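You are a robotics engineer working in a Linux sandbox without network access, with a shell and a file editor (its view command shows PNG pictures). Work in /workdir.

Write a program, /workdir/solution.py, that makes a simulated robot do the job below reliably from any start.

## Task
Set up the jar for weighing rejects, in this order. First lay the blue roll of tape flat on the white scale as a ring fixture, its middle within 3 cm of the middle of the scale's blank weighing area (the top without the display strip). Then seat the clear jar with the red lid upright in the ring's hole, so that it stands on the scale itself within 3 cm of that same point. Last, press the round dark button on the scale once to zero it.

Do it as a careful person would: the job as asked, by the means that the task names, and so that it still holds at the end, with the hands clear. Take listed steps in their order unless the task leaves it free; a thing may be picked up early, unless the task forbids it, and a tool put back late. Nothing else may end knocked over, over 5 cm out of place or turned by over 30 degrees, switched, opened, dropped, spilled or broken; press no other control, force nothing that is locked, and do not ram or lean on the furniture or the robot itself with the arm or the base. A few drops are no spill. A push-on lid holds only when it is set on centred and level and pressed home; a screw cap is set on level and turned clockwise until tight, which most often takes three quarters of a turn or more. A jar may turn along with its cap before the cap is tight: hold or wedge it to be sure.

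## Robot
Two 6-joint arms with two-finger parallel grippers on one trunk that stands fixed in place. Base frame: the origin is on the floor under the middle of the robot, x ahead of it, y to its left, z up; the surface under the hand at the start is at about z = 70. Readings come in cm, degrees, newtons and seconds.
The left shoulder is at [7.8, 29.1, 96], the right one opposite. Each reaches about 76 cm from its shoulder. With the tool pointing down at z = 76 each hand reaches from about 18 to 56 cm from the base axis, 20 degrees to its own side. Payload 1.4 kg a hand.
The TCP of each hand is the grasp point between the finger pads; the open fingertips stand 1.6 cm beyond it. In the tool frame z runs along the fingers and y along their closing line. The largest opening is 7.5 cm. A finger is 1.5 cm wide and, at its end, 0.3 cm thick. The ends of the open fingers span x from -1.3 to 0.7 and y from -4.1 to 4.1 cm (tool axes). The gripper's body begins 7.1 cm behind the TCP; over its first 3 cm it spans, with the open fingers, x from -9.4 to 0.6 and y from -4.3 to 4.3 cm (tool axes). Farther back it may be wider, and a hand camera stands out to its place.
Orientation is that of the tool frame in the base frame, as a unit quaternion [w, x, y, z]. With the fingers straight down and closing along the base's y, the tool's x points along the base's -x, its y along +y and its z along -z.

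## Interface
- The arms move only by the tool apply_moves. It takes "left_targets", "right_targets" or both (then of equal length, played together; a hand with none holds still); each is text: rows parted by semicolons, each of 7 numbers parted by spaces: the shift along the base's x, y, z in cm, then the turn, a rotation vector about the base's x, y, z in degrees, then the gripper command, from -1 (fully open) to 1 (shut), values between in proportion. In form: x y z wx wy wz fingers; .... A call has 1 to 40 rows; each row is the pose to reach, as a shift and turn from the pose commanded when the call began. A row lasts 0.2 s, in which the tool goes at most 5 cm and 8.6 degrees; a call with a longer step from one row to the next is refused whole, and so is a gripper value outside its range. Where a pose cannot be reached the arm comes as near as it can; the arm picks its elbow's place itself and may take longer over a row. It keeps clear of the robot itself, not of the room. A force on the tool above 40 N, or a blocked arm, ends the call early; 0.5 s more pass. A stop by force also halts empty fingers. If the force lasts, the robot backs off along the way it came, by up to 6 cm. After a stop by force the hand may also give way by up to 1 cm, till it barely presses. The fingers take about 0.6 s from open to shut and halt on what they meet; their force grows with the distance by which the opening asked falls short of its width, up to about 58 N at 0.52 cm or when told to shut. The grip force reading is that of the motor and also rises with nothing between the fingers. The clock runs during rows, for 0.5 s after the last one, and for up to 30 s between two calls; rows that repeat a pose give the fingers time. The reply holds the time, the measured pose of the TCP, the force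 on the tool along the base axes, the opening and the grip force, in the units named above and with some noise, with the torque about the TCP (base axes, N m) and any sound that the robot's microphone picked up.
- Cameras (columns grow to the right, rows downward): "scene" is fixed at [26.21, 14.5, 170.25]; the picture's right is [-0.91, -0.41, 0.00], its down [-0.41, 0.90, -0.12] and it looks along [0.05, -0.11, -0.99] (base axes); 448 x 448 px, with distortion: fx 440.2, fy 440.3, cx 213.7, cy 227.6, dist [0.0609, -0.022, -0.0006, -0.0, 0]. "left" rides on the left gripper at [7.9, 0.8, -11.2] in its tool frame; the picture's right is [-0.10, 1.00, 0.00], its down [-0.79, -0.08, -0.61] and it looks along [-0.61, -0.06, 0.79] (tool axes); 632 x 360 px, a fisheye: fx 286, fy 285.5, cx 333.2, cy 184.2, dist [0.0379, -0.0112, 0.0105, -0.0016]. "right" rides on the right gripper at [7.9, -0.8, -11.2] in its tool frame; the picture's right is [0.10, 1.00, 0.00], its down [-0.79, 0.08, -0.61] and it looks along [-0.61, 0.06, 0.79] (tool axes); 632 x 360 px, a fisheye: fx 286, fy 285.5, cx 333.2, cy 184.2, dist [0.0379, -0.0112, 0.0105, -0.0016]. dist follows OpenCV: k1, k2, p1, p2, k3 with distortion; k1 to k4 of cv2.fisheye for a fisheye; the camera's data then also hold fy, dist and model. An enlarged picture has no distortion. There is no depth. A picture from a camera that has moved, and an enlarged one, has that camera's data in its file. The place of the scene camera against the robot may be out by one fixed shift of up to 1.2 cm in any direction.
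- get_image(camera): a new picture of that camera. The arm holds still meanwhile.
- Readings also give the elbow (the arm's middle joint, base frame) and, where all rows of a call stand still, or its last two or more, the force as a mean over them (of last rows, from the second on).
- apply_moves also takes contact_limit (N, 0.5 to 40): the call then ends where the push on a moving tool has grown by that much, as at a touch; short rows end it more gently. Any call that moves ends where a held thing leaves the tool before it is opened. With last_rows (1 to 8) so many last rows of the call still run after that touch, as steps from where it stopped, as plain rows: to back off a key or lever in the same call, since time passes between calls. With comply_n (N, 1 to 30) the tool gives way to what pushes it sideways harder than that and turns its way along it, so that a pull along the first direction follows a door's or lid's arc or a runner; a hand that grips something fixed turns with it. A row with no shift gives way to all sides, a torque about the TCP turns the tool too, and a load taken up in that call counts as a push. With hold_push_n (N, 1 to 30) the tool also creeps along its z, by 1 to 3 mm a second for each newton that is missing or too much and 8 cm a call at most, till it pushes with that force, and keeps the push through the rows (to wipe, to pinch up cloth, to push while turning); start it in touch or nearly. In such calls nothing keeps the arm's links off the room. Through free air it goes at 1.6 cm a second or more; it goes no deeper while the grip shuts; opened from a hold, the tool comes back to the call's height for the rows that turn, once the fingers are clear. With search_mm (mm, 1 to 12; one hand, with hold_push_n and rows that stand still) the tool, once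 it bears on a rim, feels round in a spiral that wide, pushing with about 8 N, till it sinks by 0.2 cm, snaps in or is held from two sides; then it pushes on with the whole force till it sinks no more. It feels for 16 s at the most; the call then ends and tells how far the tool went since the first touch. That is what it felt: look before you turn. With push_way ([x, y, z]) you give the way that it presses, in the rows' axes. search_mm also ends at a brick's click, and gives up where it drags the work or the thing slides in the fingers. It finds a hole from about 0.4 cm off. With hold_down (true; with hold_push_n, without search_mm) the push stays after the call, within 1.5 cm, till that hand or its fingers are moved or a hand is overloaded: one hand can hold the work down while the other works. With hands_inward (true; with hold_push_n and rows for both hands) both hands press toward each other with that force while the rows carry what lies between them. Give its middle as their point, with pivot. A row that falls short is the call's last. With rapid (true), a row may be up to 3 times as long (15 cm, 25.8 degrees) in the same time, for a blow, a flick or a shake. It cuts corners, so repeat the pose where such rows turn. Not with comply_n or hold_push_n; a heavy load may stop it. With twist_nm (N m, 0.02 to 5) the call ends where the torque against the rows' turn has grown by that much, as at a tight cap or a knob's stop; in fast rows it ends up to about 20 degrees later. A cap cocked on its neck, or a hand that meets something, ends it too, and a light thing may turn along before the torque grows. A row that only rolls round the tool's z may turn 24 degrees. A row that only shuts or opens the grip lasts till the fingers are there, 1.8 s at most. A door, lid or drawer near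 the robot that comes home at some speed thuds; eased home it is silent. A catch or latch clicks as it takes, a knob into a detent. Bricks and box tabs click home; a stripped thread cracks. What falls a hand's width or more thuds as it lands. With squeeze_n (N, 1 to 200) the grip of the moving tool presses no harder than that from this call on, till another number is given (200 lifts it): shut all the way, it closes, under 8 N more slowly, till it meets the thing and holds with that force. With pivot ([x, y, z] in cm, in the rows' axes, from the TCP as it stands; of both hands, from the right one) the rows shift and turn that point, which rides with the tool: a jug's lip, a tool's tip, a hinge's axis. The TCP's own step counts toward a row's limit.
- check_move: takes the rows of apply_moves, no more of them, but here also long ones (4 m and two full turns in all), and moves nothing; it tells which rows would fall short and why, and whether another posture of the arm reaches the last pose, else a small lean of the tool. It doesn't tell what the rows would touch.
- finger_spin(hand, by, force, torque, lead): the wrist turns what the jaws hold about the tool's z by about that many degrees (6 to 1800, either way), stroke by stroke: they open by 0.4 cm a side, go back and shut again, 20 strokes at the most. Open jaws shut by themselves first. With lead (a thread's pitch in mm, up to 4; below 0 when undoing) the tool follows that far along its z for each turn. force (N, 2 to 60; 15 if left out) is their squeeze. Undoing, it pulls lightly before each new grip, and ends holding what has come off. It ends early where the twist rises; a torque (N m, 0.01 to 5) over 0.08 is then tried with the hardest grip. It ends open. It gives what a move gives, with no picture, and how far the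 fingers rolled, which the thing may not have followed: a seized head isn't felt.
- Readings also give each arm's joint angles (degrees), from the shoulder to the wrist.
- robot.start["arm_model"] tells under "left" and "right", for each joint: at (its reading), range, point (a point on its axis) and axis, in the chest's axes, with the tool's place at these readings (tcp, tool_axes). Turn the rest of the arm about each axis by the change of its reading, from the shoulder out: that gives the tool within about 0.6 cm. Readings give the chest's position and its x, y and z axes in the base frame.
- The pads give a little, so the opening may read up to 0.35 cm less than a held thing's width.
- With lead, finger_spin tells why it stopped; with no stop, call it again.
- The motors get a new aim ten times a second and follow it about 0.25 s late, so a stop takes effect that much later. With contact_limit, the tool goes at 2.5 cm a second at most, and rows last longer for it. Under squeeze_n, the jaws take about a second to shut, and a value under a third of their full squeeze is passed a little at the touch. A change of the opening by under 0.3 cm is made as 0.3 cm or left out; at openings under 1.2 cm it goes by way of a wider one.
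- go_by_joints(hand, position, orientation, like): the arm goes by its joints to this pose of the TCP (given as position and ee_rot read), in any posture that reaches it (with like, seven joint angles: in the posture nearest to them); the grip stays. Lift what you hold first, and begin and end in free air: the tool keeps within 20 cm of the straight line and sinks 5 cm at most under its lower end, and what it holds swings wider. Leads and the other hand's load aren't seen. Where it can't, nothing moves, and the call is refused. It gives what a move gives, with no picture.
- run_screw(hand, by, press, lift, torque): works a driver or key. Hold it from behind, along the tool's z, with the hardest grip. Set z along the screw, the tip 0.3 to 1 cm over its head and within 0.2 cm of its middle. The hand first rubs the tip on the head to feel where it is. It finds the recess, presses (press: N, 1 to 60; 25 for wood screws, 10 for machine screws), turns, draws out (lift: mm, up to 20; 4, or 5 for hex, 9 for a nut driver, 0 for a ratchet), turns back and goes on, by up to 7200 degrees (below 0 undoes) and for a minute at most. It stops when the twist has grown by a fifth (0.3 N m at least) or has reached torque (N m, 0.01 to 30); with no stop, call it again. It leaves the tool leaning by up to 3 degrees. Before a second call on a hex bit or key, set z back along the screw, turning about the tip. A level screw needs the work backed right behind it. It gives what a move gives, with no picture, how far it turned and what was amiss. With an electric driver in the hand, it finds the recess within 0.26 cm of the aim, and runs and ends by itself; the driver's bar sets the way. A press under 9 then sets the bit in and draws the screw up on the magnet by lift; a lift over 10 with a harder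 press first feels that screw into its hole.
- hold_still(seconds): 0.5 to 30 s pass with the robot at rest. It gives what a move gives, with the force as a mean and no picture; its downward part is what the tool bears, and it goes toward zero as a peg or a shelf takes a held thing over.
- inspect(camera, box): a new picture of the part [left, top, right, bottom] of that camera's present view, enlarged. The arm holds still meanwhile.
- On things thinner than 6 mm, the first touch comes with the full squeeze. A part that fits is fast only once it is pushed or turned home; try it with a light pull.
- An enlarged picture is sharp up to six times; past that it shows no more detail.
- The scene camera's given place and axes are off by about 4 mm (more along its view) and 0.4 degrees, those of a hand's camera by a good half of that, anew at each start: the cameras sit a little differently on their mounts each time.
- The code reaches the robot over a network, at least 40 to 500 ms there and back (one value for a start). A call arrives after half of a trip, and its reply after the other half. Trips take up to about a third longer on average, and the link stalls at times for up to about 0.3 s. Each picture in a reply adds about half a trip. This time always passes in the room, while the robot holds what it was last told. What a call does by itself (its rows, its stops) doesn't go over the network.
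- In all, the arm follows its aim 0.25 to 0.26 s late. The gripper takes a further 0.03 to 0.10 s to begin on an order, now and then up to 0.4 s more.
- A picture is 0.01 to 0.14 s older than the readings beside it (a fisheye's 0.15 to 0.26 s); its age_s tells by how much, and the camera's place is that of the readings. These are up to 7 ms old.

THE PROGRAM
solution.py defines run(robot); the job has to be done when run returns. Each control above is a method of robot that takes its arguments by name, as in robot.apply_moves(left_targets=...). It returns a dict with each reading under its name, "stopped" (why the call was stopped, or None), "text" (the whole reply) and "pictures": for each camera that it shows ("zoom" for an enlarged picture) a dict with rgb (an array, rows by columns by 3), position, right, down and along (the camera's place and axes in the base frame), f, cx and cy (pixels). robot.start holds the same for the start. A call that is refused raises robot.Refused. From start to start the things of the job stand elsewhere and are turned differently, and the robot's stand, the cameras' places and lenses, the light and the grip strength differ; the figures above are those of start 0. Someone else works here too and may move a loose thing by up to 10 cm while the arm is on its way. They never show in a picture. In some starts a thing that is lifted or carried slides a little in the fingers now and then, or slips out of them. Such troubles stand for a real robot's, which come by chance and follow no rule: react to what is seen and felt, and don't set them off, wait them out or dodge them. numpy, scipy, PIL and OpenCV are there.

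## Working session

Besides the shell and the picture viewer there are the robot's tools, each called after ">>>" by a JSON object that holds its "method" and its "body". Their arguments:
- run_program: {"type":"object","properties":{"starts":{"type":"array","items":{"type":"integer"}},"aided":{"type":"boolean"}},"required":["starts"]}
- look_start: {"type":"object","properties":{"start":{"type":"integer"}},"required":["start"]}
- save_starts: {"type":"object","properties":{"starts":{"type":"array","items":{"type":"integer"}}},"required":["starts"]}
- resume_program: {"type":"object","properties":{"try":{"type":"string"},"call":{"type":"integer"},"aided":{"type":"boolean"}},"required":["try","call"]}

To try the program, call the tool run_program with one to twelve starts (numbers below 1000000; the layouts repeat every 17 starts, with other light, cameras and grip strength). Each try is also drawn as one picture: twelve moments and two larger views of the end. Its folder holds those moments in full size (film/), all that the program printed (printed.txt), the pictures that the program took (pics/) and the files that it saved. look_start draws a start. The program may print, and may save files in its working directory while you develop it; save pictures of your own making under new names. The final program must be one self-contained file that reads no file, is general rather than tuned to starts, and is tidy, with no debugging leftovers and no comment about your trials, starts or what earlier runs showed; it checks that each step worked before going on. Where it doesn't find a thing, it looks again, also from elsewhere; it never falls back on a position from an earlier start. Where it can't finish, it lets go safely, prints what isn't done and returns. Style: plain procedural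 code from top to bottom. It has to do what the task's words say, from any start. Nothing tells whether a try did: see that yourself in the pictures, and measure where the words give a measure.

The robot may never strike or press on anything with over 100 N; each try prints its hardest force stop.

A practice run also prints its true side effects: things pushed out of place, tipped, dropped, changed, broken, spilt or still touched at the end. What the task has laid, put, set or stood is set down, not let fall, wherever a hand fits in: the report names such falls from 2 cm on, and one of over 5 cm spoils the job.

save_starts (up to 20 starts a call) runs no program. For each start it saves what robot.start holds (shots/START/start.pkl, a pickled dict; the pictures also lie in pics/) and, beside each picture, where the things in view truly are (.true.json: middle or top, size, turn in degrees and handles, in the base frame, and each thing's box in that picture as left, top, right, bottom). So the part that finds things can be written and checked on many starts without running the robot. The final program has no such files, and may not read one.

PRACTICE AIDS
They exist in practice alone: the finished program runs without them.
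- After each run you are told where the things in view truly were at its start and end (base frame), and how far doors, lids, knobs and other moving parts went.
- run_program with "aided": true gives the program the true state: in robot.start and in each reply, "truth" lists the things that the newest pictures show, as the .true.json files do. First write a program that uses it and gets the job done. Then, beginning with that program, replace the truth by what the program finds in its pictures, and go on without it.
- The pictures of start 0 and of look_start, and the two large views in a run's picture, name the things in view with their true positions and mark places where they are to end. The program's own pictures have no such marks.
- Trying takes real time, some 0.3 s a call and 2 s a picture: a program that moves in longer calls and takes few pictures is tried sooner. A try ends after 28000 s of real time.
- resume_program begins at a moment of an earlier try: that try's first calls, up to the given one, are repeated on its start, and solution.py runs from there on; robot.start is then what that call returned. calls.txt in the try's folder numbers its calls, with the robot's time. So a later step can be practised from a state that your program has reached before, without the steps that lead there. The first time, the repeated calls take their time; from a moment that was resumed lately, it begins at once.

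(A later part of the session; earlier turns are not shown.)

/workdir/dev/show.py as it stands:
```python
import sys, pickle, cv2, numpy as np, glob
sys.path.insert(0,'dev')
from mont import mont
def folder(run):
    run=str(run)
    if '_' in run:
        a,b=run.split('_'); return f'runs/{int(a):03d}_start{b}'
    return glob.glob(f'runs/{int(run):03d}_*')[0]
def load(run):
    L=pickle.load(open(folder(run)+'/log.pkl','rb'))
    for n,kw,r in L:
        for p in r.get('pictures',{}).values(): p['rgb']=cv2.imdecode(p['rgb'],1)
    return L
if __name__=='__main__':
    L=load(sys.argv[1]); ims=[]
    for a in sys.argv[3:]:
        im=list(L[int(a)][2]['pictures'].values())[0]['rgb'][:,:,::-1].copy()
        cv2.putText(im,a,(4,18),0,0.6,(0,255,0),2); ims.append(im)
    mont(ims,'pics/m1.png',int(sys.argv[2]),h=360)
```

```bash
cd /workdir && cat dev/act.py
```

```text
# ---- Arms ----

def bearing(s, hand, place):
    """Direction from the hand's shoulder to a pose."""
    return heading(place[:2, 3] - s["arms"][hand]["point"][0][:2])


def hand_tilt(s, hand, place):
    """How the hand truly tilts against its readings at a pose; the tilt swings round with the arm."""
    return turn([0, 0, bearing(s, hand, place)]) @ s["tilt"][hand]


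def tool(s, hand):
    """The hand's pose, corrected by the tilt seen in its pictures."""
    w, *xyz = s["reading"][hand + "_ee_rot"]
    read = pose(s["reading"][hand + "_position"], Rotation.from_quat([*xyz, w]).as_rotvec(degrees=True))
    return shifted(read, 0, hand_tilt(s, hand, read))


def as_read(s, hand, place):
    """The orientation that the readings give when the hand is truly at this pose."""
    return Rotation.from_matrix(shifted(place, 0, -hand_tilt(s, hand, place))[:3, :3])


def pointing_down(position, yaw):
    return pose(position, [0, 0, yaw]) @ pose(0, [0, 180, 0])


def send(s, hand, rows, **options):
    """Run rows of shifts and turns. Gives whether they ran to their end."""
    fingers = 1 - 2 * s["opening"][hand] / FULL_OPENING
    text = "; ".join(" ".join(f"{value:.3f}" for value in (*row, fingers)) for row in rows)
    s["reading"] = s["robot"].apply_moves(**{hand + "_targets": text}, **options)
    return not s["reading"]["stopped"]


def way_to(s, hand, here, goal, step, turn_step):
    """Poses on the straight way to the goal, at most these steps apart. A wide turn passes an untwisted wrist."""
    keys, shift = [here, goal], goal[:3, 3] - here[:3, 3]
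    if askew(here, goal) > 120:
        keys.insert(1, pointing_down(0, bearing(s, hand, shifted(here, shift / 2))))
    turns = Rotation.from_matrix([key[:3, :3] for key in keys])
    sweep = np.degrees((turns[1:] * turns[:-1].inv()).magnitude())
    count = int(np.clip(np.ceil(max(np.linalg.norm(shift) / step, len(sweep) * sweep.max() / turn_step)), 1, 39))
    parts = np.arange(1, count + 1) / count
    spins = Slerp(np.linspace(0, 1, len(keys)), turns)(parts).as_rotvec(degrees=True)
    return [pose(here[:3, 3] + part * shift, spin) for part, spin in zip(parts, spins)]


def move(s, hand, goal, step=3.0):
    """One straight move, at most step a row."""
    here = tool(s, hand)
    undo = as_read(s, hand, here).inv()
    return send(s, hand, [np.r_[stop[:3, 3] - here[:3, 3], (as_read(s, hand, stop) * undo).as_rotvec(degrees=True)]
                          for stop in way_to(s, hand, here, goal, step, 6) + [goal]])


def settle(s, hand, goal, within, step=3.0):
    """Come to rest at a pose. Small errors of height are left, as the joints' friction makes reversals coarse."""
    aim = goal
    for _ in range(4):
        if not move(s, hand, aim, step):
            return False
        here = tool(s, hand)
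        above = here[2, 3] - goal[2, 3]
        if apart(here, goal) < within and abs(above) < 0.5 + within:
            return True
        aim = raised(goal, above - 0.05) if abs(above) < 0.5 else goal
    return apart(here, goal) < within + 0.5 and abs(above) < 1.5


def lower(s, hand, stops):
    """Go slowly down through these poses. False if something holds the hand up on the way."""
    return all(move(s, hand, stop, step=0.6) and tool(s, hand)[2, 3] < stop[2, 3] + 1.0 for stop in stops)


def touch_down(s, hand, stalls):
    """Go on down in small steps until something bears the hand, so that this many steps in a row stall."""
    heights = [tool(s, hand)[2, 3]]
    while len(heights) < 30 and send(s, hand, [[0, 0, -0.6, 0, 0, 0]] * 2):
        heights.append(tool(s, hand)[2, 3])
        if len(heights) > stalls and heights[-1 - stalls] - heights[-1] < 0.25:
            return


def set_fingers(s, hand, opening, **options):
    s["opening"][hand] = opening
    send(s, hand, np.zeros((4, 6)), **options)


def holds(s, hand):
    """Whether the fingers, short of being shut, press on something."""
    return 0 < s["opening"][hand] < s["reading"][hand + "_opening"] and s["reading"][hand + "_gripper_force"] > 3


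def holds_well(s, hand, name):
    """Whether they stand as far apart as the thing is thick where it was to be taken."""
    return holds(s, hand) and abs(s["reading"][hand + "_opening"] - GRIP_WIDTH[name]) < 0.5


def park(s, hand, lookout=LOOKOUTS[0]):
    """Lift the hand clear and take it to its own side of the table, open."""
    here = tool(s, hand)
    if here[2, 3] < TABLE_Z + 14:
        move(s, hand, raised(here, TABLE_Z + 16 - here[2, 3]), step=2.0)
    s["opening"][hand] = FULL_OPENING
    goal = pointing_down(np.multiply(lookout, [1, SIDE[hand], 1]), 0)
    if apart(here, goal) > 3 or here[2, 3] < goal[2, 3] - 3:
        settle(s, hand, goal, 2.5, step=4.0)


# ---- Choosing a hand and a grip ----

def overreach(hand, place):
    """How far a pose lies on the other arm's side, beyond the strip that the two share."""
    return max(0.0, -SIDE[hand] * place[1, 3] - SHARED_STRIP)


def strain(s, hand, place):
    """How near its joint limits and the other arm the arm comes at this pose: 0 at ease, OUT_OF_REACH at the most."""
    model = s["arms"][hand]
    angles, (low, high) = np.array(model["at"], float), np.array(model["range"]).T
    position, rotation = place[:3, 3] - s["reading"]["chest position"], as_read(s, hand, place).as_matrix()
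    for _ in range(20):
        link, points, axes = np.eye(4), [], []
        steps = turn(np.array(model["axis"]) * (angles - model["at"])[:, None])
        for point, axis, step in zip(np.array(model["point"]), model["axis"], steps):
            points.append(placed(point, link))
            axes.append(link[:3, :3] @ axis)
            link[:3, 3], link[:3, :3] = placed(point - step @ point, link), link[:3, :3] @ step
        tcp, axes = placed(np.array(model["tcp"]), link), np.array(axes)
        spin = Rotation.from_matrix(rotation @ model["tool_axes"] @ link[:3, :3].T).as_rotvec()
        error = np.r_[position - tcp, 15 * spin]
        if np.linalg.norm(error) < 0.1:
            cramped = np.maximum(JOINT_MARGINS - np.minimum(angles - low, high - angles), 0)
            return min(np.sum(cramped) + overreach(hand, place) ** 2, OUT_OF_REACH)
        jacobian = np.r_[np.cross(axes, tcp - points).T, 15 * axes.T]
        change = np.degrees(jacobian.T @ np.linalg.solve(jacobian @ jacobian.T + np.eye(6), error))
        angles = np.clip(angles + np.clip(change, -25, 25), low, high)
    return OUT_OF_REACH


def crowding(things, place, opening):
    """Effort for how far the hand at this pose comes within a safe distance of the things."""
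    half = opening / 2 + 0.4
    hull = [[0, side * half, z] for side in (-1, 1) for z in (TIP, 0)]
    hull += [[x, side * (half + 1.2), -3.5] for side in (-1, 1) for x in (0.6, -3.5)]
    hull += [[x, y, -7.1] for x in (0.6, -4.4, -9.4) for y in (-5.5, 0, 5.5)] + [[7.9, 0, -9.0], [10.0, 0, -10.0]]
    points, total = placed(np.array(hull), place), 0.0
    for name, thing in things.items():
        x, y, z = placed(points, np.linalg.inv(thing)).T
        if name == "scale":
            gaps = np.maximum(beside_scale(thing, points), z - SCALE_H + 1.5)
        else:
            gaps = np.maximum(np.hypot(x, y) - RADIUS[name], np.maximum(z - HEIGHT[name], -z))
        intrusion = max(0.0, 1.5 - np.min(gaps))
        total += 40 * intrusion * (1 + intrusion)
    return total


def setbacks(s, hand, place):
    """Added effort for a pose like those at which the hand has failed, so that another way is tried."""
    return sum(25 + 25 * (askew(failed, place) < 30) for failed in s["failed at"][hand] if apart(failed, place) < 4)


def backed_off(place, grip, distance):
    """The hand's pose short of a grip: back along its fingers, or close to an upright thing along that one's axis."""
    if is_upright(place) and distance < FIRST_LOOK:
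        return place @ pose([0, 0, distance]) @ grip
    return place @ grip @ pose([0, 0, -distance])


def best_turn(s, hand, name, place, grip):
    """The thing's pose, turned about its own axis as suits this grip best: (effort, pose)."""
    others = {n: p for n, p in s["things"].items() if n != name and (n == "scale" or apart(p, place) > 3)}
    best = (OUT_OF_REACH, place)
    for yaw in range(0, 360, 15):
        turned = place @ pose(0, [0, 0, yaw])
        hand_pose = turned @ grip
        twist = abs((heading(hand_pose[:, 1]) + 90 - bearing(s, hand, hand_pose)) % 360 - 180)
        if twist < 135 and hand_pose[2, 2] < -0.5:
            effort = 0.25 * twist + 100 * abs(hand_pose[2, 1]) + crowding(others, hand_pose, GRIP_OPENING[name])
            effort += setbacks(s, hand, hand_pose)
            for distance in (0, 8 if is_upright(place) else FIRST_LOOK):
                effort += strain(s, hand, backed_off(turned, grip, distance)) if effort < best[0] else 0
            if effort < best[0]:
                best = (effort, turned)
    return best


def plan_carry(s, name, goal):
    """How a thing is best taken to the goal: (effort, (hand, grip)), or (OUT_OF_REACH, None)."""
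    place = s["things"][name]
    leans = LEANS[name] if is_upright(place) else (50, -50) if is_upright(goal) else (90, -90)
    best = (OUT_OF_REACH, None)
    for hand in HANDS:
        for lean in leans:
            for aside in (-1, 1) if name == "ring" else (0,):
                grip = pose([0, 0, GRIP_HEIGHT[name]], [0, 180 - lean, 0])
                grip = grip @ pose([PAD_OFFSET[name], aside * (RING_R + HOLE_R) / 2, 0])
                effort, turned = best_turn(s, hand, name, place, grip)
                effort += lean if is_upright(place) else 0
                if effort < best[0]:
                    end_effort, end = best_turn(s, hand, name, goal, grip)
                    way = way_to(s, hand, turned @ grip, end @ grip, 15, 30)
                    effort += end_effort + 0.2 * max(strain(s, hand, raised(stop, 7)) for stop in way)
                    if effort < best[0]:
                        best = (effort, (hand, np.linalg.inv(place) @ turned @ grip))
    note('plan', name, round(best[0]), best[1] and best[1][0], *(place @ best[1][1])[:3, 1:].T if best[1] else ())
    return best


# ---- Looking ----

def look(s, camera):
    """A new view, with what is known of that camera's errors taken out."""
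    view = {**make_view(s["robot"].get_image(camera=camera)["pictures"][camera]), "camera": camera}
    if camera in HANDS:
        here, mounts = tool(s, camera), s["mounts"][camera]
        view = tilted({**view, "pivot": here[:3, 3]}, hand_tilt(s, camera, here)[:2])
        mount = measure_mount(view, here) if s["reading"][camera + "_opening"] > FULL_OPENING - 0.05 else None
        if mount is not None:
            mounts.append(mount)
        if mounts:
            view["pose"] = shifted(view["pose"], here[:3, :3] @ np.median(mounts, axis=0))
    return view


def leeway(view, rough, scale, levelled):
    """How far the rough poses and the view itself may be off, as refine takes it."""
    slack = {"scale": [50, 50, 0, 0, 0, 50], "ring": [50, 50, 0, 0, 0, 0], "jar": [50, 50, 0, 0, 0, 0]}
    if view["camera"] not in HANDS:
        return {**slack, "view": [0, 0, 1.0]}
    if "ring" in rough and scale is not None and -1 < beside_scale(scale, rough["ring"][:3, 3]) < RING_R:
        slack["ring"][2:5] = 1, 8, 8
    if "ring" in rough and "jar" in rough and apart(rough["jar"], rough["ring"]) < RING_R + 1:
        slack["jar"][2] = 2
    tilt = 0 if list(rough) == ["jar"] else 0.7 if levelled else 4
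    return {**slack, "view": [tilt, tilt, 0.4]}


def judge_jar(s, view, found, firmness):
    """The jar's pose, standing, leaning or lying, as the view bears out best; None if it does not show."""
    scale, ring = (found.get(name, s["things"].get(name)) for name in ("scale", "ring"))
    jar, known = found.get("jar"), s["things"].get("jar")
    if jar is None or is_caught(jar, ring):
        jar, firmness = None, LEAST_FIRMNESS["jar"]
    leaned = known is not None and is_upright(known) and known[2, 2] < 0.98
    rough = known if leaned else spot_leaning(view, scale, ring) if firmness < 0.65 else None
    if rough is not None:
        leaning, _, rival = refine(view, {"jar": rough}, {"view": [0, 0, 0], "jar": [50, 50, 0.5, 3, 3, 0]})
        note('leaning', leaning["jar"][:3, 3], round(np.degrees(np.arccos(leaning["jar"][2, 2]))), round(askew(leaning["jar"], rough)), round(rival["jar"], 2), round(firmness + 0.05, 2))
        if rival["jar"] > firmness + 0.05 and askew(leaning["jar"], rough) < 12:
            return leaning["jar"]
    return spot_lying(view, scale, ring, known) if jar is None and view["camera"] in HANDS else jar


def locate(s, view, names):
    """Poses of the scale and the named things, as far as the view fixes them. Also learns a hand's tilt."""
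    camera, known, levelled = view["camera"], s["things"].get("scale"), view["camera"] in s["levelled"]
    sight = 2 * (view["pose"][2, 3] - TABLE_Z) if levelled else np.inf
    spotted = spot_scale(view, known)
    wanted = [*names] if spotted is None else ["scale", *names]
    while True:
        scale = spotted if "scale" in wanted else known
        rough = {name: scale if name == "scale" else spot_round(view, name, scale) for name in wanted}
        rough = {name: place for name, place in rough.items()
                 if place is not None and apart(place, view["pose"]) < sight}
        found, tilt, firmness = refine(view, rough, leeway(view, rough, scale, levelled)) if rough else ({}, (0, 0), {})
        if "jar" in found and found["jar"][2, 3] < TABLE_Z - 1.5:
            firmness["jar"] = 0
        weak = [name for name in found if firmness[name] < LEAST_FIRMNESS[name]]
        if not weak:
            break
        note('weak', [(n, rough[n][:3, 3], round(firmness[n], 2)) for n in weak])
        wanted.remove(min(weak, key=lambda name: firmness[name] / LEAST_FIRMNESS[name]))
    view = tilted(view, tilt)
    if "scale" in found and known is None:
        found["scale"] = face_scale(view, found["scale"])
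    if camera in HANDS:
        s["tilt"][camera] += turn([0, 0, -bearing(s, camera, tool(s, camera))]) @ [*tilt, 0]
        if firmness.get("scale", 0) > 0.4:
            s["levelled"].add(camera)
    if "jar" in names:
        found["jar"] = judge_jar(s, view, found, firmness.get("jar"))
    found = {name: place for name, place in found.items() if place is not None}
    note(camera, s["tilt"].get(camera, ''), {n: (p[:3, 3], round(heading(p[:, 0]), 1) if n == 'scale' else round(np.degrees(np.arccos(min(p[2, 2], 1)))), round(firmness.get(n, 0), 2)) for n, p in found.items()})
    return found


def survey(s):
    """Find all three things anew with the hands out of the way, from further lookouts if one is missing."""
    s["things"] = s.pop("seen from close by", {})
    for lookout in LOOKOUTS:
        for hand in HANDS:
            park(s, hand, lookout)
        for camera in ("scene", *HANDS):
            s["things"] = {**locate(s, look(s, camera), ("ring", "jar")), **s["things"]}
        if len(s["things"]) == 3:
            return True
    return False


def check_grip(s, view, name, grip):
    """The grip as the hand's picture shows it now, since things can slide in the fingers."""
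    here = tool(s, view["camera"])
    place = here @ np.linalg.inv(grip)
    if name == "jar":
        note('held', name, grip[2, 3] + lid_drop(view, place))
        return raised(grip, lid_drop(view, place)) if grip[2, 2] < -0.9 else grip
    found, _, firmness = refine(view, {name: place}, {"view": [0, 0, 0], name: [2, 2, 2, 5, 5, 0]})
    note('held', name, *(np.linalg.inv(here) @ found[name])[:3, 2:].T, round(firmness[name], 2))
    return np.linalg.inv(found[name]) @ here if firmness[name] > 0.2 else grip


def reads_zero(s):
    """Whether the display's figures are as short as "0 g", in an enlarged picture."""
    scale, step = s["things"]["scale"], 0.05
    view = look(s, "scene")
    pixel = np.clip(project(view, placed(DISPLAY, scale))[0], 38, np.subtract(view["red"].shape[::-1], 39))
    box = np.r_[pixel - 38, pixel + 38].astype(int).tolist()
    view = make_view(s["robot"].inspect(camera="scene", box=box)["pictures"]["zoom"])
    cells = np.stack(np.meshgrid(np.arange(-0.6, 0.6, step), np.arange(-3.4, 3.4, step), [0.0]), -1)[:, :, 0]
    pixels = project(view, placed(DISPLAY + cells.reshape(-1, 3), scale))
    patch = sample(view["shade"]["grey"], pixels.reshape(*cells.shape[:2], 2))
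    ink = cv2.morphologyEx(patch, cv2.MORPH_BLACKHAT, np.ones((11, 1), np.uint8)).max(axis=1)
    length = np.ptp(np.flatnonzero(ink >= 0.5 * ink.max())) * step
    note('display', length, ink.max())
    return 2.3 < length < 3.5


# ---- Steps of the job ----

def pick(s, hand, name, grip):
    """Home in on a thing with the hand's camera and take hold of it. Gives the grip as it came out, or None."""
    place, clear = s["things"][name], HEIGHT[name] + TIP - GRIP_HEIGHT[name]
    for distance, within, surprise in ((FIRST_LOOK, 1.5, 7), (clear + 3.5, 0.6, 2.5), (clear + 1.6, 0.3, 1.2)):
        if not settle(s, hand, backed_off(place, grip, distance), within):
            return None
        seen = locate(s, look(s, hand), ("ring", "jar")).get(name)
        if seen is None and distance == FIRST_LOOK:
            continue
        if seen is None or apart(seen @ grip, place @ grip) > surprise or is_upright(seen) != is_upright(place):
            if seen is not None and is_upright(seen) != is_upright(place):
                s["seen from close by"] = {name: seen}
            return None
        place = s["things"][name] = seen
        s["opening"][hand] = GRIP_OPENING[name]
    hover, *stops = (backed_off(place, grip, distance) for distance in (clear + 0.6, clear / 2, 0))
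    if not settle(s, hand, hover, 0.2) or not lower(s, hand, stops):
        return None
    note('before grip', tool(s, hand)[:3, 3] - (place @ grip)[:3, 3])
    set_fingers(s, hand, GRIP_WIDTH[name] - GRIP_BITE, squeeze_n=SQUEEZE[name])
    if not holds_well(s, hand, name):
        set_fingers(s, hand, GRIP_OPENING[name])
        return None
    here = tool(s, hand)
    centred = here @ pose([0, (np.linalg.inv(here) @ place @ grip)[1, 3], 0])
    return np.linalg.inv(place) @ centred


def gaps_to_others(s, name, points):
    """For each of the other things, how far the points lie beside it."""
    return {other: beside_scale(place, points) if other == "scale"
            else np.linalg.norm(points[:, :2] - place[:2, 3], axis=1) - RADIUS[other]
            for other, place in s["things"].items() if other != name}


def free_spot(s, name, place):
    """The first pose on bare table on the straight way from a place back to where the thing came from."""
    way = np.linspace([*place[:2, 3], TABLE_Z], s["homes"][name][:3, 3], 60)
    free = np.min(list(gaps_to_others(s, name, way).values()), axis=0) > RADIUS[name] + SIDE_GAP
    return pose(way[np.argmax(free) if free.any() else -1])


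def sidestep(s, name, place):
    """The level shift that takes an upright thing off a close neighbour, so that lifting it drags nothing along."""
    shift = np.zeros(3)
    for gap, *nearby in gaps_to_others(s, name, place[:3, 3] + 0.01 * np.eye(4)[:, 1:]).values():
        if is_upright(place) and abs(gap - RADIUS[name]) < SIDE_GAP:
            shift += (SIDE_GAP - max(gap - RADIUS[name], 0)) * np.subtract(nearby, gap) / 0.01
    return shift


def travel_rises(s, name, places):
    """How far a carried thing is raised from these poses, so that it goes low and ramps over what it passes."""
    slant = np.hypot(places[:, 2, 0], places[:, 2, 1])
    heights = np.full(len(places), TABLE_Z)
    for other, gaps in gaps_to_others(s, name, places[:, :3, 3] + places[:, :3, 2] * HEIGHT[name] / 2).items():
        gaps = np.maximum(gaps - RADIUS[name] - slant * HEIGHT[name] / 2 - 2, 0)
        if gaps.min() == 0:
            heights = np.maximum(heights, s["things"][other][2, 3] + HEIGHT[other] - 0.6 * gaps)
    return heights + CLEARANCE[name] + slant * RADIUS[name] - places[:, 2, 3]


def bring_over(s, hand, name, grip, goal):
    """Lift the held thing and take it to above the goal in short legs. False once it slips or the arm falls short."""
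    start = shifted(tool(s, hand), sidestep(s, name, tool(s, hand) @ np.linalg.inv(grip)))
    stops = np.array([start, *way_to(s, hand, start, goal @ grip, 5, 30)])
    width, slide = s["reading"][hand + "_opening"], 0
    for stop, rise in zip(stops, travel_rises(s, name, stops @ np.linalg.inv(grip))):
        moved = move(s, hand, raised(stop, rise + max(slide, 0)), step=1.0)
        if not moved or s["reading"][hand + "_opening"] < width - 0.15:
            return False
        slide = check_grip(s, look(s, hand), name, grip)[2, 3] - grip[2, 3]
        if slide > 1.2 or apart(tool(s, hand), stop) > 3.5 or askew(tool(s, hand), stop) > 12:
            return False
    return holds(s, hand)


def set_down(s, hand, name, grip, goal, onto=None):
    """Take the held thing to the goal and lower it there. Gives whether it got down.

    onto names the thing that the goal lies on; the hand's camera then homes in on that.
    """
    goal, rim = best_turn(s, hand, name, goal, grip)[1].copy(), RING_H if onto == "ring" else 0
    if not bring_over(s, hand, name, grip, goal):
        return False
    rise = rim + CLEARANCE[name]
    for back in (0, 7, -7) if onto else ():
        if back and not settle(s, hand, raised(goal, rise) @ grip @ pose([back, 0, 0]), 1.0, step=2.0):
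            return False
        view = look(s, hand)
        grip = check_grip(s, view, name, grip)
        seen = locate(s, view, ("ring",) if rim else ())
        if onto in seen:
            goal[:3, 3] = seen["ring"][:3, 3] if rim else placed(PAN, seen["scale"])
            if back and not settle(s, hand, raised(goal, rise) @ grip, 1.0, step=2.0):
                return False
            break
        if back < 0:
            return False
    for _ in range(3):
        if not settle(s, hand, raised(goal, rim + 1.8) @ grip, 0.3):
            return False
        view = look(s, hand)
        grip = check_grip(s, view, name, grip)
        if rim:
            goal[:3, 3] = locate(s, view, ("ring",)).get("ring", goal)[:3, 3]
        if (onto and not holds_well(s, hand, name)) or not settle(s, hand, raised(goal, rim + 0.9) @ grip, 0.2):
            return False
        if lower(s, hand, [raised(goal, rise) @ grip for rise in np.linspace(rim + 0.2, 0.2, 5 if rim else 1)]):
            note('down', tool(s, hand)[:3, 3] - (goal @ grip)[:3, 3])
            return True
        note('held up', tool(s, hand)[:3, 3] - (goal @ grip)[:3, 3])
        if not holds_well(s, hand, name):
            return False
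    return False


def let_go(s, hand, opening, lowered=False):
    """Open the fingers, once what they hold stands on something, and draw back a little."""
    if holds(s, hand):
        touch_down(s, hand, stalls=1 if lowered else 3)
    set_fingers(s, hand, opening)
    move(s, hand, raised(tool(s, hand), 2.0), step=1.0)


def put_aside(s, hand, name, grip):
    """Lower the held thing at the nearest free spot, or where it lay if not upright. Gives whether it got down."""
    for _ in range(3):
        if not holds(s, hand):
            break
        grip = check_grip(s, look(s, hand), name, grip)
        place = tool(s, hand) @ np.linalg.inv(grip)
        spot = free_spot(s, name, place) if is_upright(place) else s["things"][name]
        if apart(spot, place) < 0.5:
            break
        if set_down(s, hand, name, grip, spot):
            return True
    return False


def carry(s, name, goal, onto=None):
    """Move a thing to the goal, or else put it down on the way. Gives whether it was set down at the goal."""
    _, plan = plan_carry(s, name, goal)
    if plan is None:
        return False
    hand, at_grip = plan[0], s["things"][name] @ plan[1]
    if overreach(hand, at_grip) or overreach(hand, goal):
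        park(s, HANDS[1 - HANDS.index(hand)], LOOKOUTS[1])
    grip = pick(s, hand, name, plan[1])
    if grip is None:
        s["failed at"][hand].append(at_grip)
        return False
    arrived = set_down(s, hand, name, check_grip(s, look(s, hand), name, grip), goal, onto) and holds(s, hand)
    if not arrived and holds_well(s, hand, name):
        s["failed at"][hand] += [at_grip, tool(s, hand)]
    let_go(s, hand, GRIP_OPENING[name], lowered=arrived or put_aside(s, hand, name, grip))
    return arrived


def jar_effort(s, start, goal):
    """The effort of carrying the jar between two poses."""
    return plan_carry({**s, "things": {**s["things"], "jar": start}}, "jar", goal)[0]


def stand_up(s):
    """Stand the fallen jar on a spot known to be free. If it lies awkwardly, first lay it there another way."""
    jar, ring, choices = s["things"]["jar"], s["things"]["ring"], []
    middle = jar @ pose([0, 0, JAR_H / 2])
    for spot in (free_spot(s, "jar", middle), *s["homes"].values()):
        taken = apart(spot, ring) < RING_R + JAR_H / 2
        effort = apart(spot, middle) + jar_effort(s, spot, ring) + OUT_OF_REACH * taken
        choices.append((effort + jar_effort(s, jar, spot), spot, spot))
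        for yaw in heading(-spot[:, 3]) + np.array([-70, 0, 70]):
            laid = lying(spot[:3, 3] + [0, 0, JAR_R], yaw) @ pose([0, 0, (JAR_H - LID_H) / 2])
            choices.append((effort + 40 + jar_effort(s, jar, laid) + jar_effort(s, laid, spot), laid, spot))
    _, goal, s["homes"]["jar"] = min(choices, key=lambda choice: choice[0])
    carry(s, "jar", goal)


def plan_press(s):
    """The hand that best reaches the button, and its pose at the touch."""
    button, others = placed(BUTTON, s["things"]["scale"]), {name: s["things"][name] for name in RADIUS}
    choices = []
    for hand, twist in itertools.product(HANDS, range(-90, 91, 15)):
        goal = pointing_down(button + [0, 0, TIP], bearing(s, hand, pose(button)) + twist)
        effort = 0.25 * abs(twist) + crowding(others, goal, 0) + setbacks(s, hand, goal)
        choices.append((effort + strain(s, hand, goal) + strain(s, hand, raised(goal, 10)), hand, goal))
    return min(choices, key=lambda choice: choice[0])[1:]


def press_button(s, hand, goal):
    """Home in on the button and press it once with shut fingers. Gives whether it clicked."""
    s["opening"][hand], sightings = 0, 0
    for rise, within in ((12, 1.5), (4.5, 0.6), (2.2, 0.3)):
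        if not settle(s, hand, raised(goal, rise), within):
            return False
        seen = locate(s, look(s, hand), ("ring",))
        if "scale" in seen:
            goal[:3, 3], sightings = placed(BUTTON, seen["scale"]) + [0, 0, TIP], sightings + 1
    if sightings < 2 or not settle(s, hand, raised(goal, 1.0), 0.2):
        return False
    going, clicked = move(s, hand, raised(goal, -1.0), step=0.6), False
    for _ in range(6):
        clicked = "click" in str(s["reading"].get("heard"))
        note('press', tool(s, hand)[:3, 3] - goal[:3, 3])
        going = going and send(s, hand, [[0, 0, -0.6, 0, 0, 0]] * 2)
        if clicked or not going:
            break
    clicked |= "click" in str(s["reading"].get("heard"))
    move(s, hand, raised(goal, 12))
    return clicked


def arrange(s):
    """Bring the ring and then the jar to their places, looking anew after each move. Gives the trouble, if any."""
    done = s["done"]
    for moves_left in range(MOST_MOVES, -1, -1):
        if not survey(s):
            return "there is no sign of the " + " and the ".join(sorted(set(HEIGHT) - set(s["things"])))
        scale, ring, jar = (s["things"][name] for name in ("scale", "ring", "jar"))
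        pan = pose(placed(PAN, scale))
        s.setdefault("homes", {name: pose([*s["things"][name][:2, 3], TABLE_Z]) for name in RADIUS})
        seated = is_upright(jar) and apart(jar @ pose([0, 0, JAR_H]), ring) < SEAT_PLAY
        done["jar"] &= seated and max(apart(ring, pan), apart(jar, pan)) < 2.5
        if done["jar"]:
            return None
        done["ring"] &= apart(ring, pan) < 1.8
        if not moves_left:
            return "too many moves have failed"
        in_the_way = min(apart(jar, pan), apart(jar, ring)) < RING_R + JAR_R + 1
        if not is_upright(jar):
            stand_up(s)
        elif done["ring"]:
            done["jar"] = carry(s, "jar", ring, onto="ring")
        elif in_the_way:
            carry(s, "jar", s["homes"]["jar"])
        else:
            done["ring"] = carry(s, "ring", pan, onto="scale")


def zero_scale(s):
    """Press the button; again only if it neither clicked nor zeroed the display. Gives the trouble, if any."""
    for _ in range(3):
        hand, goal = plan_press(s)
        s["done"]["button"] = press_button(s, hand, goal)
        if not survey(s):
            return "something is out of sight after the press"
        s["done"]["button"] |= reads_zero(s)
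        if s["done"]["button"]:
            return None
        s["failed at"][hand].append(goal)
    return "the button does not answer"


def run(robot):
    s = {"robot": robot, "reading": robot.start, "arms": robot.start["arm_model"], "things": {}, "levelled": set(),
         "opening": dict.fromkeys(HANDS, FULL_OPENING), "tilt": {hand: np.zeros(3) for hand in HANDS},
         "mounts": {hand: [] for hand in HANDS}, "failed at": {hand: [] for hand in HANDS},
         "done": dict.fromkeys(STEPS, False)}
    try:
        trouble = arrange(s) or zero_scale(s) or arrange(s)
    except robot.Refused as refusal:
        trouble = f"the robot refused a call ({refusal})"
        for hand in HANDS:
            with contextlib.suppress(robot.Refused):
                let_go(s, hand, FULL_OPENING)
                park(s, hand)
    undone = [text for step, text in STEPS.items() if not s["done"][step]]
    print(f"Stopped, as {trouble}. Not done: {', '.join(undone) or 'the last check'}." if trouble else "Done.")
```

```bash
cd /workdir && cat dev/t_lean.py && cat dev/scen.py && cat dev/summ.py && ls -d */ && tail -5 solution.py
```

```text
import sys, glob; sys.path.insert(0,'dev'); sys.path.insert(0,'.')
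from show import load
import solution as S, numpy as np
from multiprocessing import Pool
class R:
    def get_image(self, camera): return self.r
def replay(run):
    try: L=load(run)
    except Exception: return []
    rob=R(); out=[]
    s={"robot":rob,"reading":L[0][2],"arms":L[0][2]['arm_model'],"things":{},"levelled":set(),"tilt":{h:np.zeros(3) for h in S.HANDS},"mounts":{h:[] for h in S.HANDS}}
    for i,(n,kw,r) in enumerate(L):
        if 'left_position' in r: s['reading']=r
        if n=='get_image':
            c=kw['camera']
            if c!='scene' and (s['reading'][c+'_gripper_force']>3 or s['reading'][c+'_opening']<4): continue
            if c=='scene': s['things']={}
            notes=[]; S.note=lambda *a: notes.append(a); rob.r=r
            f=S.locate(s,S.look(s,c),('ring','jar')); s['things']={**f,**s['things'],**({'jar':f['jar']} if 'jar' in f and L[i-1][0]!='get_image' else {})}
            t=[t for t in r.get('truth',[]) if t['name']=='reject jar']
            for a in notes:
                if a[0]=='leaning' and t: out.append((run,i,c,t[0]['tilt'],a[3],float(a[4]),float(a[5])))
    return out
if __name__=='__main__':
    runs=[f"{int(d[5:8])}_{d.split('start')[1]}" for a in sys.argv[1:] for d in glob.glob(f'runs/{a}_*')]
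    with Pool(4) as p: rows=sum(p.map(replay,runs,1),[])
    import pickle; pickle.dump(rows,open('/tmp/lean.pkl','wb'))
    for lab,sel in (('upright',lambda t:t<8),('fallen',lambda t:t>40)):
        v=[r for r in rows if sel(r[3])]
        acc=[r for r in v if r[5]>r[6] and r[4]<12]
        print(lab,len(v),'accepted',len(acc)); [print('  ',r) for r in acc[:30]]
        print('  closest',sorted(v,key=lambda r:r[6]-r[5])[:6])


# dev only: first put a thing somewhere awkward, then run the program afresh
_plain = _run
def _misplace(s, name, offset):
    survey(s); s["homes"] = {n: pose([*s["things"][n][:2, 3], TABLE_Z]) for n in RADIUS}
    pan = pose(placed(PAN, s["things"]["scale"]))
    if name == "jar":
        for _ in range(4):
            if not s["done"]["ring"]: s["done"]["ring"] = carry(s, "ring", pan, onto="scale"); survey(s)
    goal = pan if name == "ring" else s["things"]["ring"]
    _, (hand, grip) = plan_carry(s, name, goal)
    for _ in range(3):
        got = pick(s, hand, name, grip)
        if got is not None: break
        survey(s); _, (hand, grip) = plan_carry(s, name, goal)
    goal = best_turn(s, hand, name, goal, got)[1].copy()
    if not bring_over(s, hand, name, got, goal):
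        let_go(s, hand, GRIP_OPENING[name], put_aside(s, hand, name, got)); print('SLIPPED'); return
    if name == "jar": goal[:3, 3] = locate(s, look(s, hand), ("ring",)).get("ring", goal)[:3, 3]
    settle(s, hand, shifted(goal, [*offset[:2], max(offset[2], 4.5)]) @ got, 0.3)
    settle(s, hand, shifted(goal, offset) @ got, 0.3, step=1.0)
    set_fingers(s, hand, GRIP_WIDTH[name] + 0.5); set_fingers(s, hand, GRIP_OPENING[name])
    move(s, hand, raised(tool(s, hand), 2.0), step=1.0)
    print('MISPLACED', name, offset)
_arrange = arrange
def arrange(s):
    if "homes" not in s:
        k = int(abs(s["reading"]["left_position"][0]) * 100) % len(SCENARIOS)
        _misplace(s, *SCENARIOS[k])
    return _arrange(s)
"""One line a try: events from the logs (and from the truth, where aided)."""
import sys, glob, pickle, re, numpy as np
np.set_printoptions(precision=1, suppress=True, linewidth=200, legacy='1.25')
def tr(r, name):
    for t in r.get('truth', []):
        if t['name'] == name: return t
def summ(d):
    L = pickle.load(open(d + '/log.pkl', 'rb'))
    out = []; last = {}; rd = L[0][2]; was = {}
    for i, (n, kw, r) in enumerate(L):
        if 'left_position' in r: rd = r
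        if r.get('heard'): out.append((i, f"{r['heard']}"))
        if r.get('stopped'): out.append((i, "STOP " + re.sub(r'.*hand\): ', '', r['stopped'])[:30]))
        for name in ('masking tape', 'reject jar', 'kitchen scale'):
            t = tr(r, name)
            if not t: continue
            c = np.array(t['centre'])
            held = any(np.linalg.norm(c - rd[h + '_position']) < (7 if 'tape' in name else 4) and rd[h + '_gripper_force'] > 5 and (1 < rd[h + '_opening'] < 3 if 'tape' in name else rd[h + '_opening'] > 5) for h in ('left', 'right'))
            if held:
                if t['tilt'] > 3 and t['tilt'] > was.get(name, 0) + 1: out.append((i, f"held {name[-4:]} tilt {t['tilt']}"))
                was[name] = max(t['tilt'], was.get(name, 0))
            else:
                if name in last and np.linalg.norm(c - last[name]) > 0.45:
                    out.append((i, f"{'let' if name in was else 'MOVED'} {name[-4:]} {c - last[name]} tilt {t['tilt']}"))
                was.pop(name, None)
            last[name] = c
    n = 0; end = ''
    for l in open(d + '/printed.txt'):
        m = re.match(r'(\d+) ', l)
        if m: n = int(m.group(1))
        elif re.match(r'\s+\* (held up|zero before True)', l): out.append((n, l.strip()[2:]))
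        elif l.strip() and not l.startswith(' '): end += l.strip()[:100]
    e = L[-1][2]; fin = ''
    if tr(e, 'kitchen scale pan') and tr(e, 'reject jar') and tr(e, 'masking tape'):
        p = np.array(tr(e, 'kitchen scale pan')['top'][:2])
        fin = ' '.join('%.1f@%.1f' % (np.linalg.norm(tr(e, k)['centre'][:2] - p), tr(e, k)['centre'][2]) for k in ('masking tape', 'reject jar'))
        fin += ' d%.1f' % np.linalg.norm(np.subtract(tr(e, 'masking tape')['centre'][:2], tr(e, 'reject jar')['centre'][:2]))
    print(d.split('/')[-1], len(L), 'calls', '%.0fs' % rd['time'], fin, end, ' | '.join(f'{i} {x}' for i, x in sorted(out)))
for a in sys.argv[1:]:
    pat = f'runs/{int(a.split("_")[0]):03d}_start' + (a.split('_')[1] if '_' in a else '*')
    for d in sorted(glob.glob(pat), key=lambda x: int(x.split('start')[1])): summ(d)
dev/
pics/
runs/
shots/
start0/
    if "homes" not in s:
        k = int(abs(s["reading"]["left_position"][0]) * 100) % len(SCENARIOS)
        _misplace(s, *SCENARIOS[k])
    return _arrange(s)
SCENARIOS=[("jar",[0,1.5,3.2]),("jar",[1.6,0,3.2]),("jar",[-1.5,-0.5,3.2]),("jar",[-3,10.8,-1.3]),("jar",[1.2,-1.2,3.2]),("jar",[0,2.4,3.2]),("jar",[-1.2,1.2,3.2])]
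```

```bash
cd /workdir && python dev/summ.py 32 2>&1 | cut -c1-220 | head -120
```

```text
032_start80 145 calls 171s 0.4@73.0 0.4@76.2 d0.1 MISPLACED jar [-1.5, -0.5, 3.2]Done. 79 let  jar [ 1.  -0.3 -1. ] tilt 28 | 80 MOVED  jar [ 0.3  0.3 -0.4] tilt 19 | 82 MOVED  jar [ 0.   0.1 -1.8] tilt 0 | 132 click
032_start81 214 calls 252s 0.2@73.0 0.8@76.2 d0.6 MISPLACED jar [-1.2, 1.2, 3.2]Done. 78 let  jar [ 17.4 -19.2  -6.1] tilt 89 | 79 MOVED  jar [ 0.6 -0.6  0. ] tilt 90 | 121 MOVED  jar [1. 0. 0.] tilt 90 | 122 held  jar t
032_start82 281 calls 371s 0.2@73.0 0.4@76.2 d0.3 MISPLACED jar [-1.2, 1.2, 3.2]Done. 78 let  jar [ 1.8 -1.2 -3.5] tilt 21 | 95 held  jar tilt 14 | 97 MOVED tape [-0.7  0.6  0. ] tilt 0 | 97 held  jar tilt 16 | 104 MOVED
032_start83 147 calls 151s 0.4@73.0 0.6@76.2 d0.2 MISPLACED jar [1.6, 0, 3.2]Done. 82 let  jar [-0.4  0.  -1.1] tilt 4 | 85 MOVED  jar [-0.7 -0.2 -1.3] tilt 17 | 86 MOVED  jar [ 0.7  0.5 -0.5] tilt 0 | 134 click
032_start84 209 calls 293s 0.3@73.0 0.6@76.2 d0.3 MISPLACED jar [-1.2, 1.2, 3.2]Done. 69 let  jar [ 10.1 -17.7  -5.1] tilt 114 | 70 MOVED  jar [-2.3 -3.2 -1.3] tilt 90 | 115 held  jar tilt 90 | 196 click
032_start85 194 calls 263s 0.2@73.0 0.4@76.2 d0.3 SLIPPEDDone. 58 STOP the held thing left the tool;  | 58 let  jar [-0.4 -4.2 -0.8] tilt 16 | 59 MOVED  jar [ 1.1  0.7 -0.5] tilt 0 | 181 click
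032_start86 130 calls 181s 0.4@73.0 0.4@76.2 d0.1 SLIPPEDDone. 59 STOP the held thing left the tool;  | 59 let  jar [-0.5  1.4  0. ] tilt 0 | 117 click
032_start87 196 calls 224s 0.2@73.0 0.8@76.2 d0.5 MISPLACED jar [-1.2, 1.2, 3.2]Done. 79 let  jar [ 18.6 -14.8  -5.3] tilt 114 | 80 MOVED  jar [ 2.5 -0.6 -1.2] tilt 90 | 96 held  jar tilt 92 | 183 click
```

```bash
cd /workdir && python dev/summ.py 32_82 && grep -n "leaning" runs/03*/printed.txt runs/02[5-9]*/printed.txt | cut -c1-200 | head -60; cat dev/lines.py
```

```text
032_start82 281 calls 371s 0.2@73.0 0.4@76.2 d0.3 MISPLACED jar [-1.2, 1.2, 3.2]Done. 78 let  jar [ 1.8 -1.2 -3.5] tilt 21 | 95 held  jar tilt 14 | 97 MOVED tape [-0.7  0.6  0. ] tilt 0 | 97 held  jar tilt 16 | 104 MOVED tape [-4.6  2.9  0. ] tilt 0 | 106 MOVED tape [-3.4  2.5  0. ] tilt 0 | 115 MOVED tape [ 0.6 -0.5  0. ] tilt 0 | 116 held up [ 1.3  -0.8   2.03] | 117 MOVED tape [-3.2  2.3 -0.1] tilt 0 | 118 MOVED tape [-0.1  0.2 -0.4] tilt 14 | 128 held  jar tilt 20 | 129 MOVED tape [-3.2  1.6 -0.7] tilt 11 | 129 held  jar tilt 27 | 131 STOP the force on the tool passed i | 131 let  jar [-1.3  0.3 -0.2] tilt 13 | 132 MOVED  jar [-0.6  0.7 -0.4] tilt 0 | 188 held tape tilt 11 | 268 click
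runs/030_start62/printed.txt:10:   * leaning [33.95 10.63 70.96] 16 2 0.23 0.58
runs/030_start62/printed.txt:100:   * leaning [33.68 10.19 70.97] 16 2 0.14 0.58
runs/030_start64/printed.txt:127:   * leaning [26.16 10.42 70.99] 17 4 0.56 0.58
runs/030_start64/printed.txt:131:   * leaning [28.59 10.18 70.95] 17 1 0.22 0.58
runs/030_start64/printed.txt:137:   * leaning [25.65  9.51 70.61] 18 1 0.53 0.58
runs/030_start64/printed.txt:142:   * leaning [25.55  9.53 70.7 ] 17 1 0.51 0.58
runs/030_start64/printed.txt:149:   * leaning [26.17 10.48 71.03] 17 4 0.58 0.58
runs/030_start64/printed.txt:153:   * leaning [28.64 10.4  70.81] 17 2 0.22 0.58
runs/030_start64/printed.txt:159:   * leaning [26.21 10.54 70.53] 16 2 0.88 0.58
runs/030_start64/printed.txt:164:   * leaning [26.25 10.58 70.39] 17 2 0.84 0.58
runs/030_start64/printed.txt:175:   * leaning [26.19 10.37 70.98] 17 5 0.61 0.58
runs/030_start64/printed.txt:179:   * leaning [28.46  9.8  70.85] 16 2 0.19 0.58
runs/030_start64/printed.txt:185:   * leaning [25.51  9.57 70.84] 18 1 0.5 0.58
runs/030_start64/printed.txt:190:   * leaning [25.7   9.26 70.69] 18 3 0.49 0.58
runs/030_start64/printed.txt:197:   * leaning [26.18 10.54 70.99] 16 5 0.66 0.58
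runs/030_start64/printed.txt:201:   * leaning [28.5   9.79 70.84] 16 2 0.22 0.58
runs/030_start64/printed.txt:207:   * leaning [25.98 10.78 70.65] 16 3 0.47 0.58
runs/030_start64/printed.txt:212:   * leaning [25.69 10.61 70.67] 15 3 0.4 0.58
runs/030_start64/printed.txt:219:   * leaning [26.16 10.41 71.  ] 16 5 0.68 0.58
runs/030_start64/printed.txt:223:   * leaning [28.68 10.24 70.96] 17 1 0.16 0.58
runs/030_start66/printed.txt:129:   * leaning [39.22  8.11 70.75] 20 2 0.79 0.58
runs/030_start66/printed.txt:133:   * leaning [39.56  8.22 70.39] 28 10 0.93 0.58
runs/030_start66/printed.txt:140:   * leaning [38.91  7.39 70.97] 22 4 0.75 0.58
runs/030_start66/printed.txt:145:   * leaning [38.77  7.27 71.  ] 24 6 0.64 0.58
runs/030_start66/printed.txt:150:   * leaning [38.95  7.22 71.12] 26 8 0.62 0.58
runs/030_start67/printed.txt:9:   * leaning [33.35 13.59 70.95] 18 0 0.0 0.58
runs/030_start67/printed.txt:27:   * leaning [32.17 14.27 70.97] 17 1 0.18 0.58
runs/030_start67/printed.txt:92:   * leaning [32.15 13.69 70.98] 17 1 0.22 0.58
runs/031_start79/printed.txt:73:   * leaning [34.02 10.88 70.89] 16 2 0.17 0.58
runs/032_start81/printed.txt:123:   * leaning [54.76 -6.08 70.91] 18 0 0.07 0.57
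runs/032_start81/printed.txt:175:   * leaning [54.74 -5.98 70.9 ] 18 0 0.07 0.57
runs/032_start81/printed.txt:214:   * leaning [51.7  -6.27 70.95] 18 0 0.01 0.57
runs/032_start81/printed.txt:238:   * leaning [54.72 -6.01 70.91] 18 0 0.07 0.57
runs/032_start82/printed.txt:128:   * leaning [41.19  7.72 72.88] 26 1 1.0 0.57
runs/032_start82/printed.txt:132:   * leaning [40.39  8.15 72.78] 18 8 0.9 0.57
runs/032_start82/printed.txt:136:   * leaning [39.68  8.56 72.98] 22 9 1.0 0.57
runs/032_start82/printed.txt:143:   * leaning [41.02  7.82 72.76] 18 9 0.93 0.57
runs/032_start82/printed.txt:149:   * leaning [41.48  8.11 72.66] 17 2 0.9 0.57
runs/032_start82/printed.txt:155:   * leaning [41.41  8.02 72.66] 17 0 0.81 0.57
runs/032_start84/printed.txt:12:   * leaning [32.01 15.32 71.02] 9 10 0.4 0.64
runs/032_start84/printed.txt:16:   * leaning [33.35 13.59 70.95] 18 0 0.0 0.57
runs/032_start84/printed.txt:71:   * leaning [32.19 13.66 70.98] 17 1 0.19 0.57
runs/032_start84/printed.txt:76:   * leaning [31.82 14.92 70.02] 19 1 0.42 0.65
runs/032_start84/printed.txt:116:   * leaning [ 44.92 -11.72  70.93] 18 0 0.25 0.57
runs/032_start84/printed.txt:128:   * leaning [ 44.92 -11.83  70.96] 18 0 0.17 0.57
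runs/032_start84/printed.txt:140:   * leaning [ 44.95 -11.79  70.95] 18 0 0.18 0.57
runs/032_start84/printed.txt:144:   * leaning [44.41 -7.02 71.07] 14 4 0.46 0.57
runs/032_start84/printed.txt:151:   * leaning [ 44.65 -14.12  70.96] 18 0 0.03 0.57
runs/032_start84/printed.txt:189:   * leaning [ 44.95 -11.8   70.95] 18 0 0.18 0.57
runs/032_start84/printed.txt:201:   * leaning [ 44.93 -11.77  70.95] 18 0 0.2 0.57
runs/032_start84/printed.txt:213:   * leaning [ 44.91 -11.78  70.95] 18 0 0.23 0.57
runs/032_start84/printed.txt:217:   * leaning [44.45 -7.08 71.07] 14 4 0.5 0.57
runs/032_start84/printed.txt:223:   * leaning [ 43.25 -10.2   70.96] 18 0 0.03 0.57
runs/032_start84/printed.txt:255:   * leaning [44.69 -5.08 71.04] 16 2 0.23 0.57
runs/032_start84/printed.txt:261:   * leaning [45.44 -4.41 70.7 ] 19 2 0.08 0.57
runs/032_start84/printed.txt:267:   * leaning [41.77 -4.39 70.6 ] 20 2 0.09 0.57
runs/032_start86/printed.txt:72:   * leaning [33.35  7.9  70.96] 11 7 0.24 0.68
runs/032_start86/printed.txt:84:   * leaning [32.95  8.78 70.29] 13 5 0.51 0.61
runs/032_start86/printed.txt:113:   * leaning [32.52 10.04 70.29] 14 5 0.51 0.64
runs/032_start87/printed.txt:124:   * leaning [56.22 -7.21 70.93] 18 0 0.17 0.57
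import sys, re
sys.path.insert(0,'dev')
from show import folder
a,b=int(sys.argv[2]),int(sys.argv[3]); n=0
for l in open(folder(sys.argv[1])+'/printed.txt'):
    m=re.match(r'(\d+) ',l)
    if m: n=int(m.group(1))
    if a<=n<=b and l.strip():
        l=re.sub(r'stopped in row (\d+) \(\w+ hand\): the force on the tool changed.*',r'TOUCH\1',l)
        l=l.replace("get_image {'camera': ",'img ').replace("{'contact_limit': ",'cl').replace(", ('btn', -0.0)","")
        print(re.sub(r' +',' ',l.rstrip())[:210])
```

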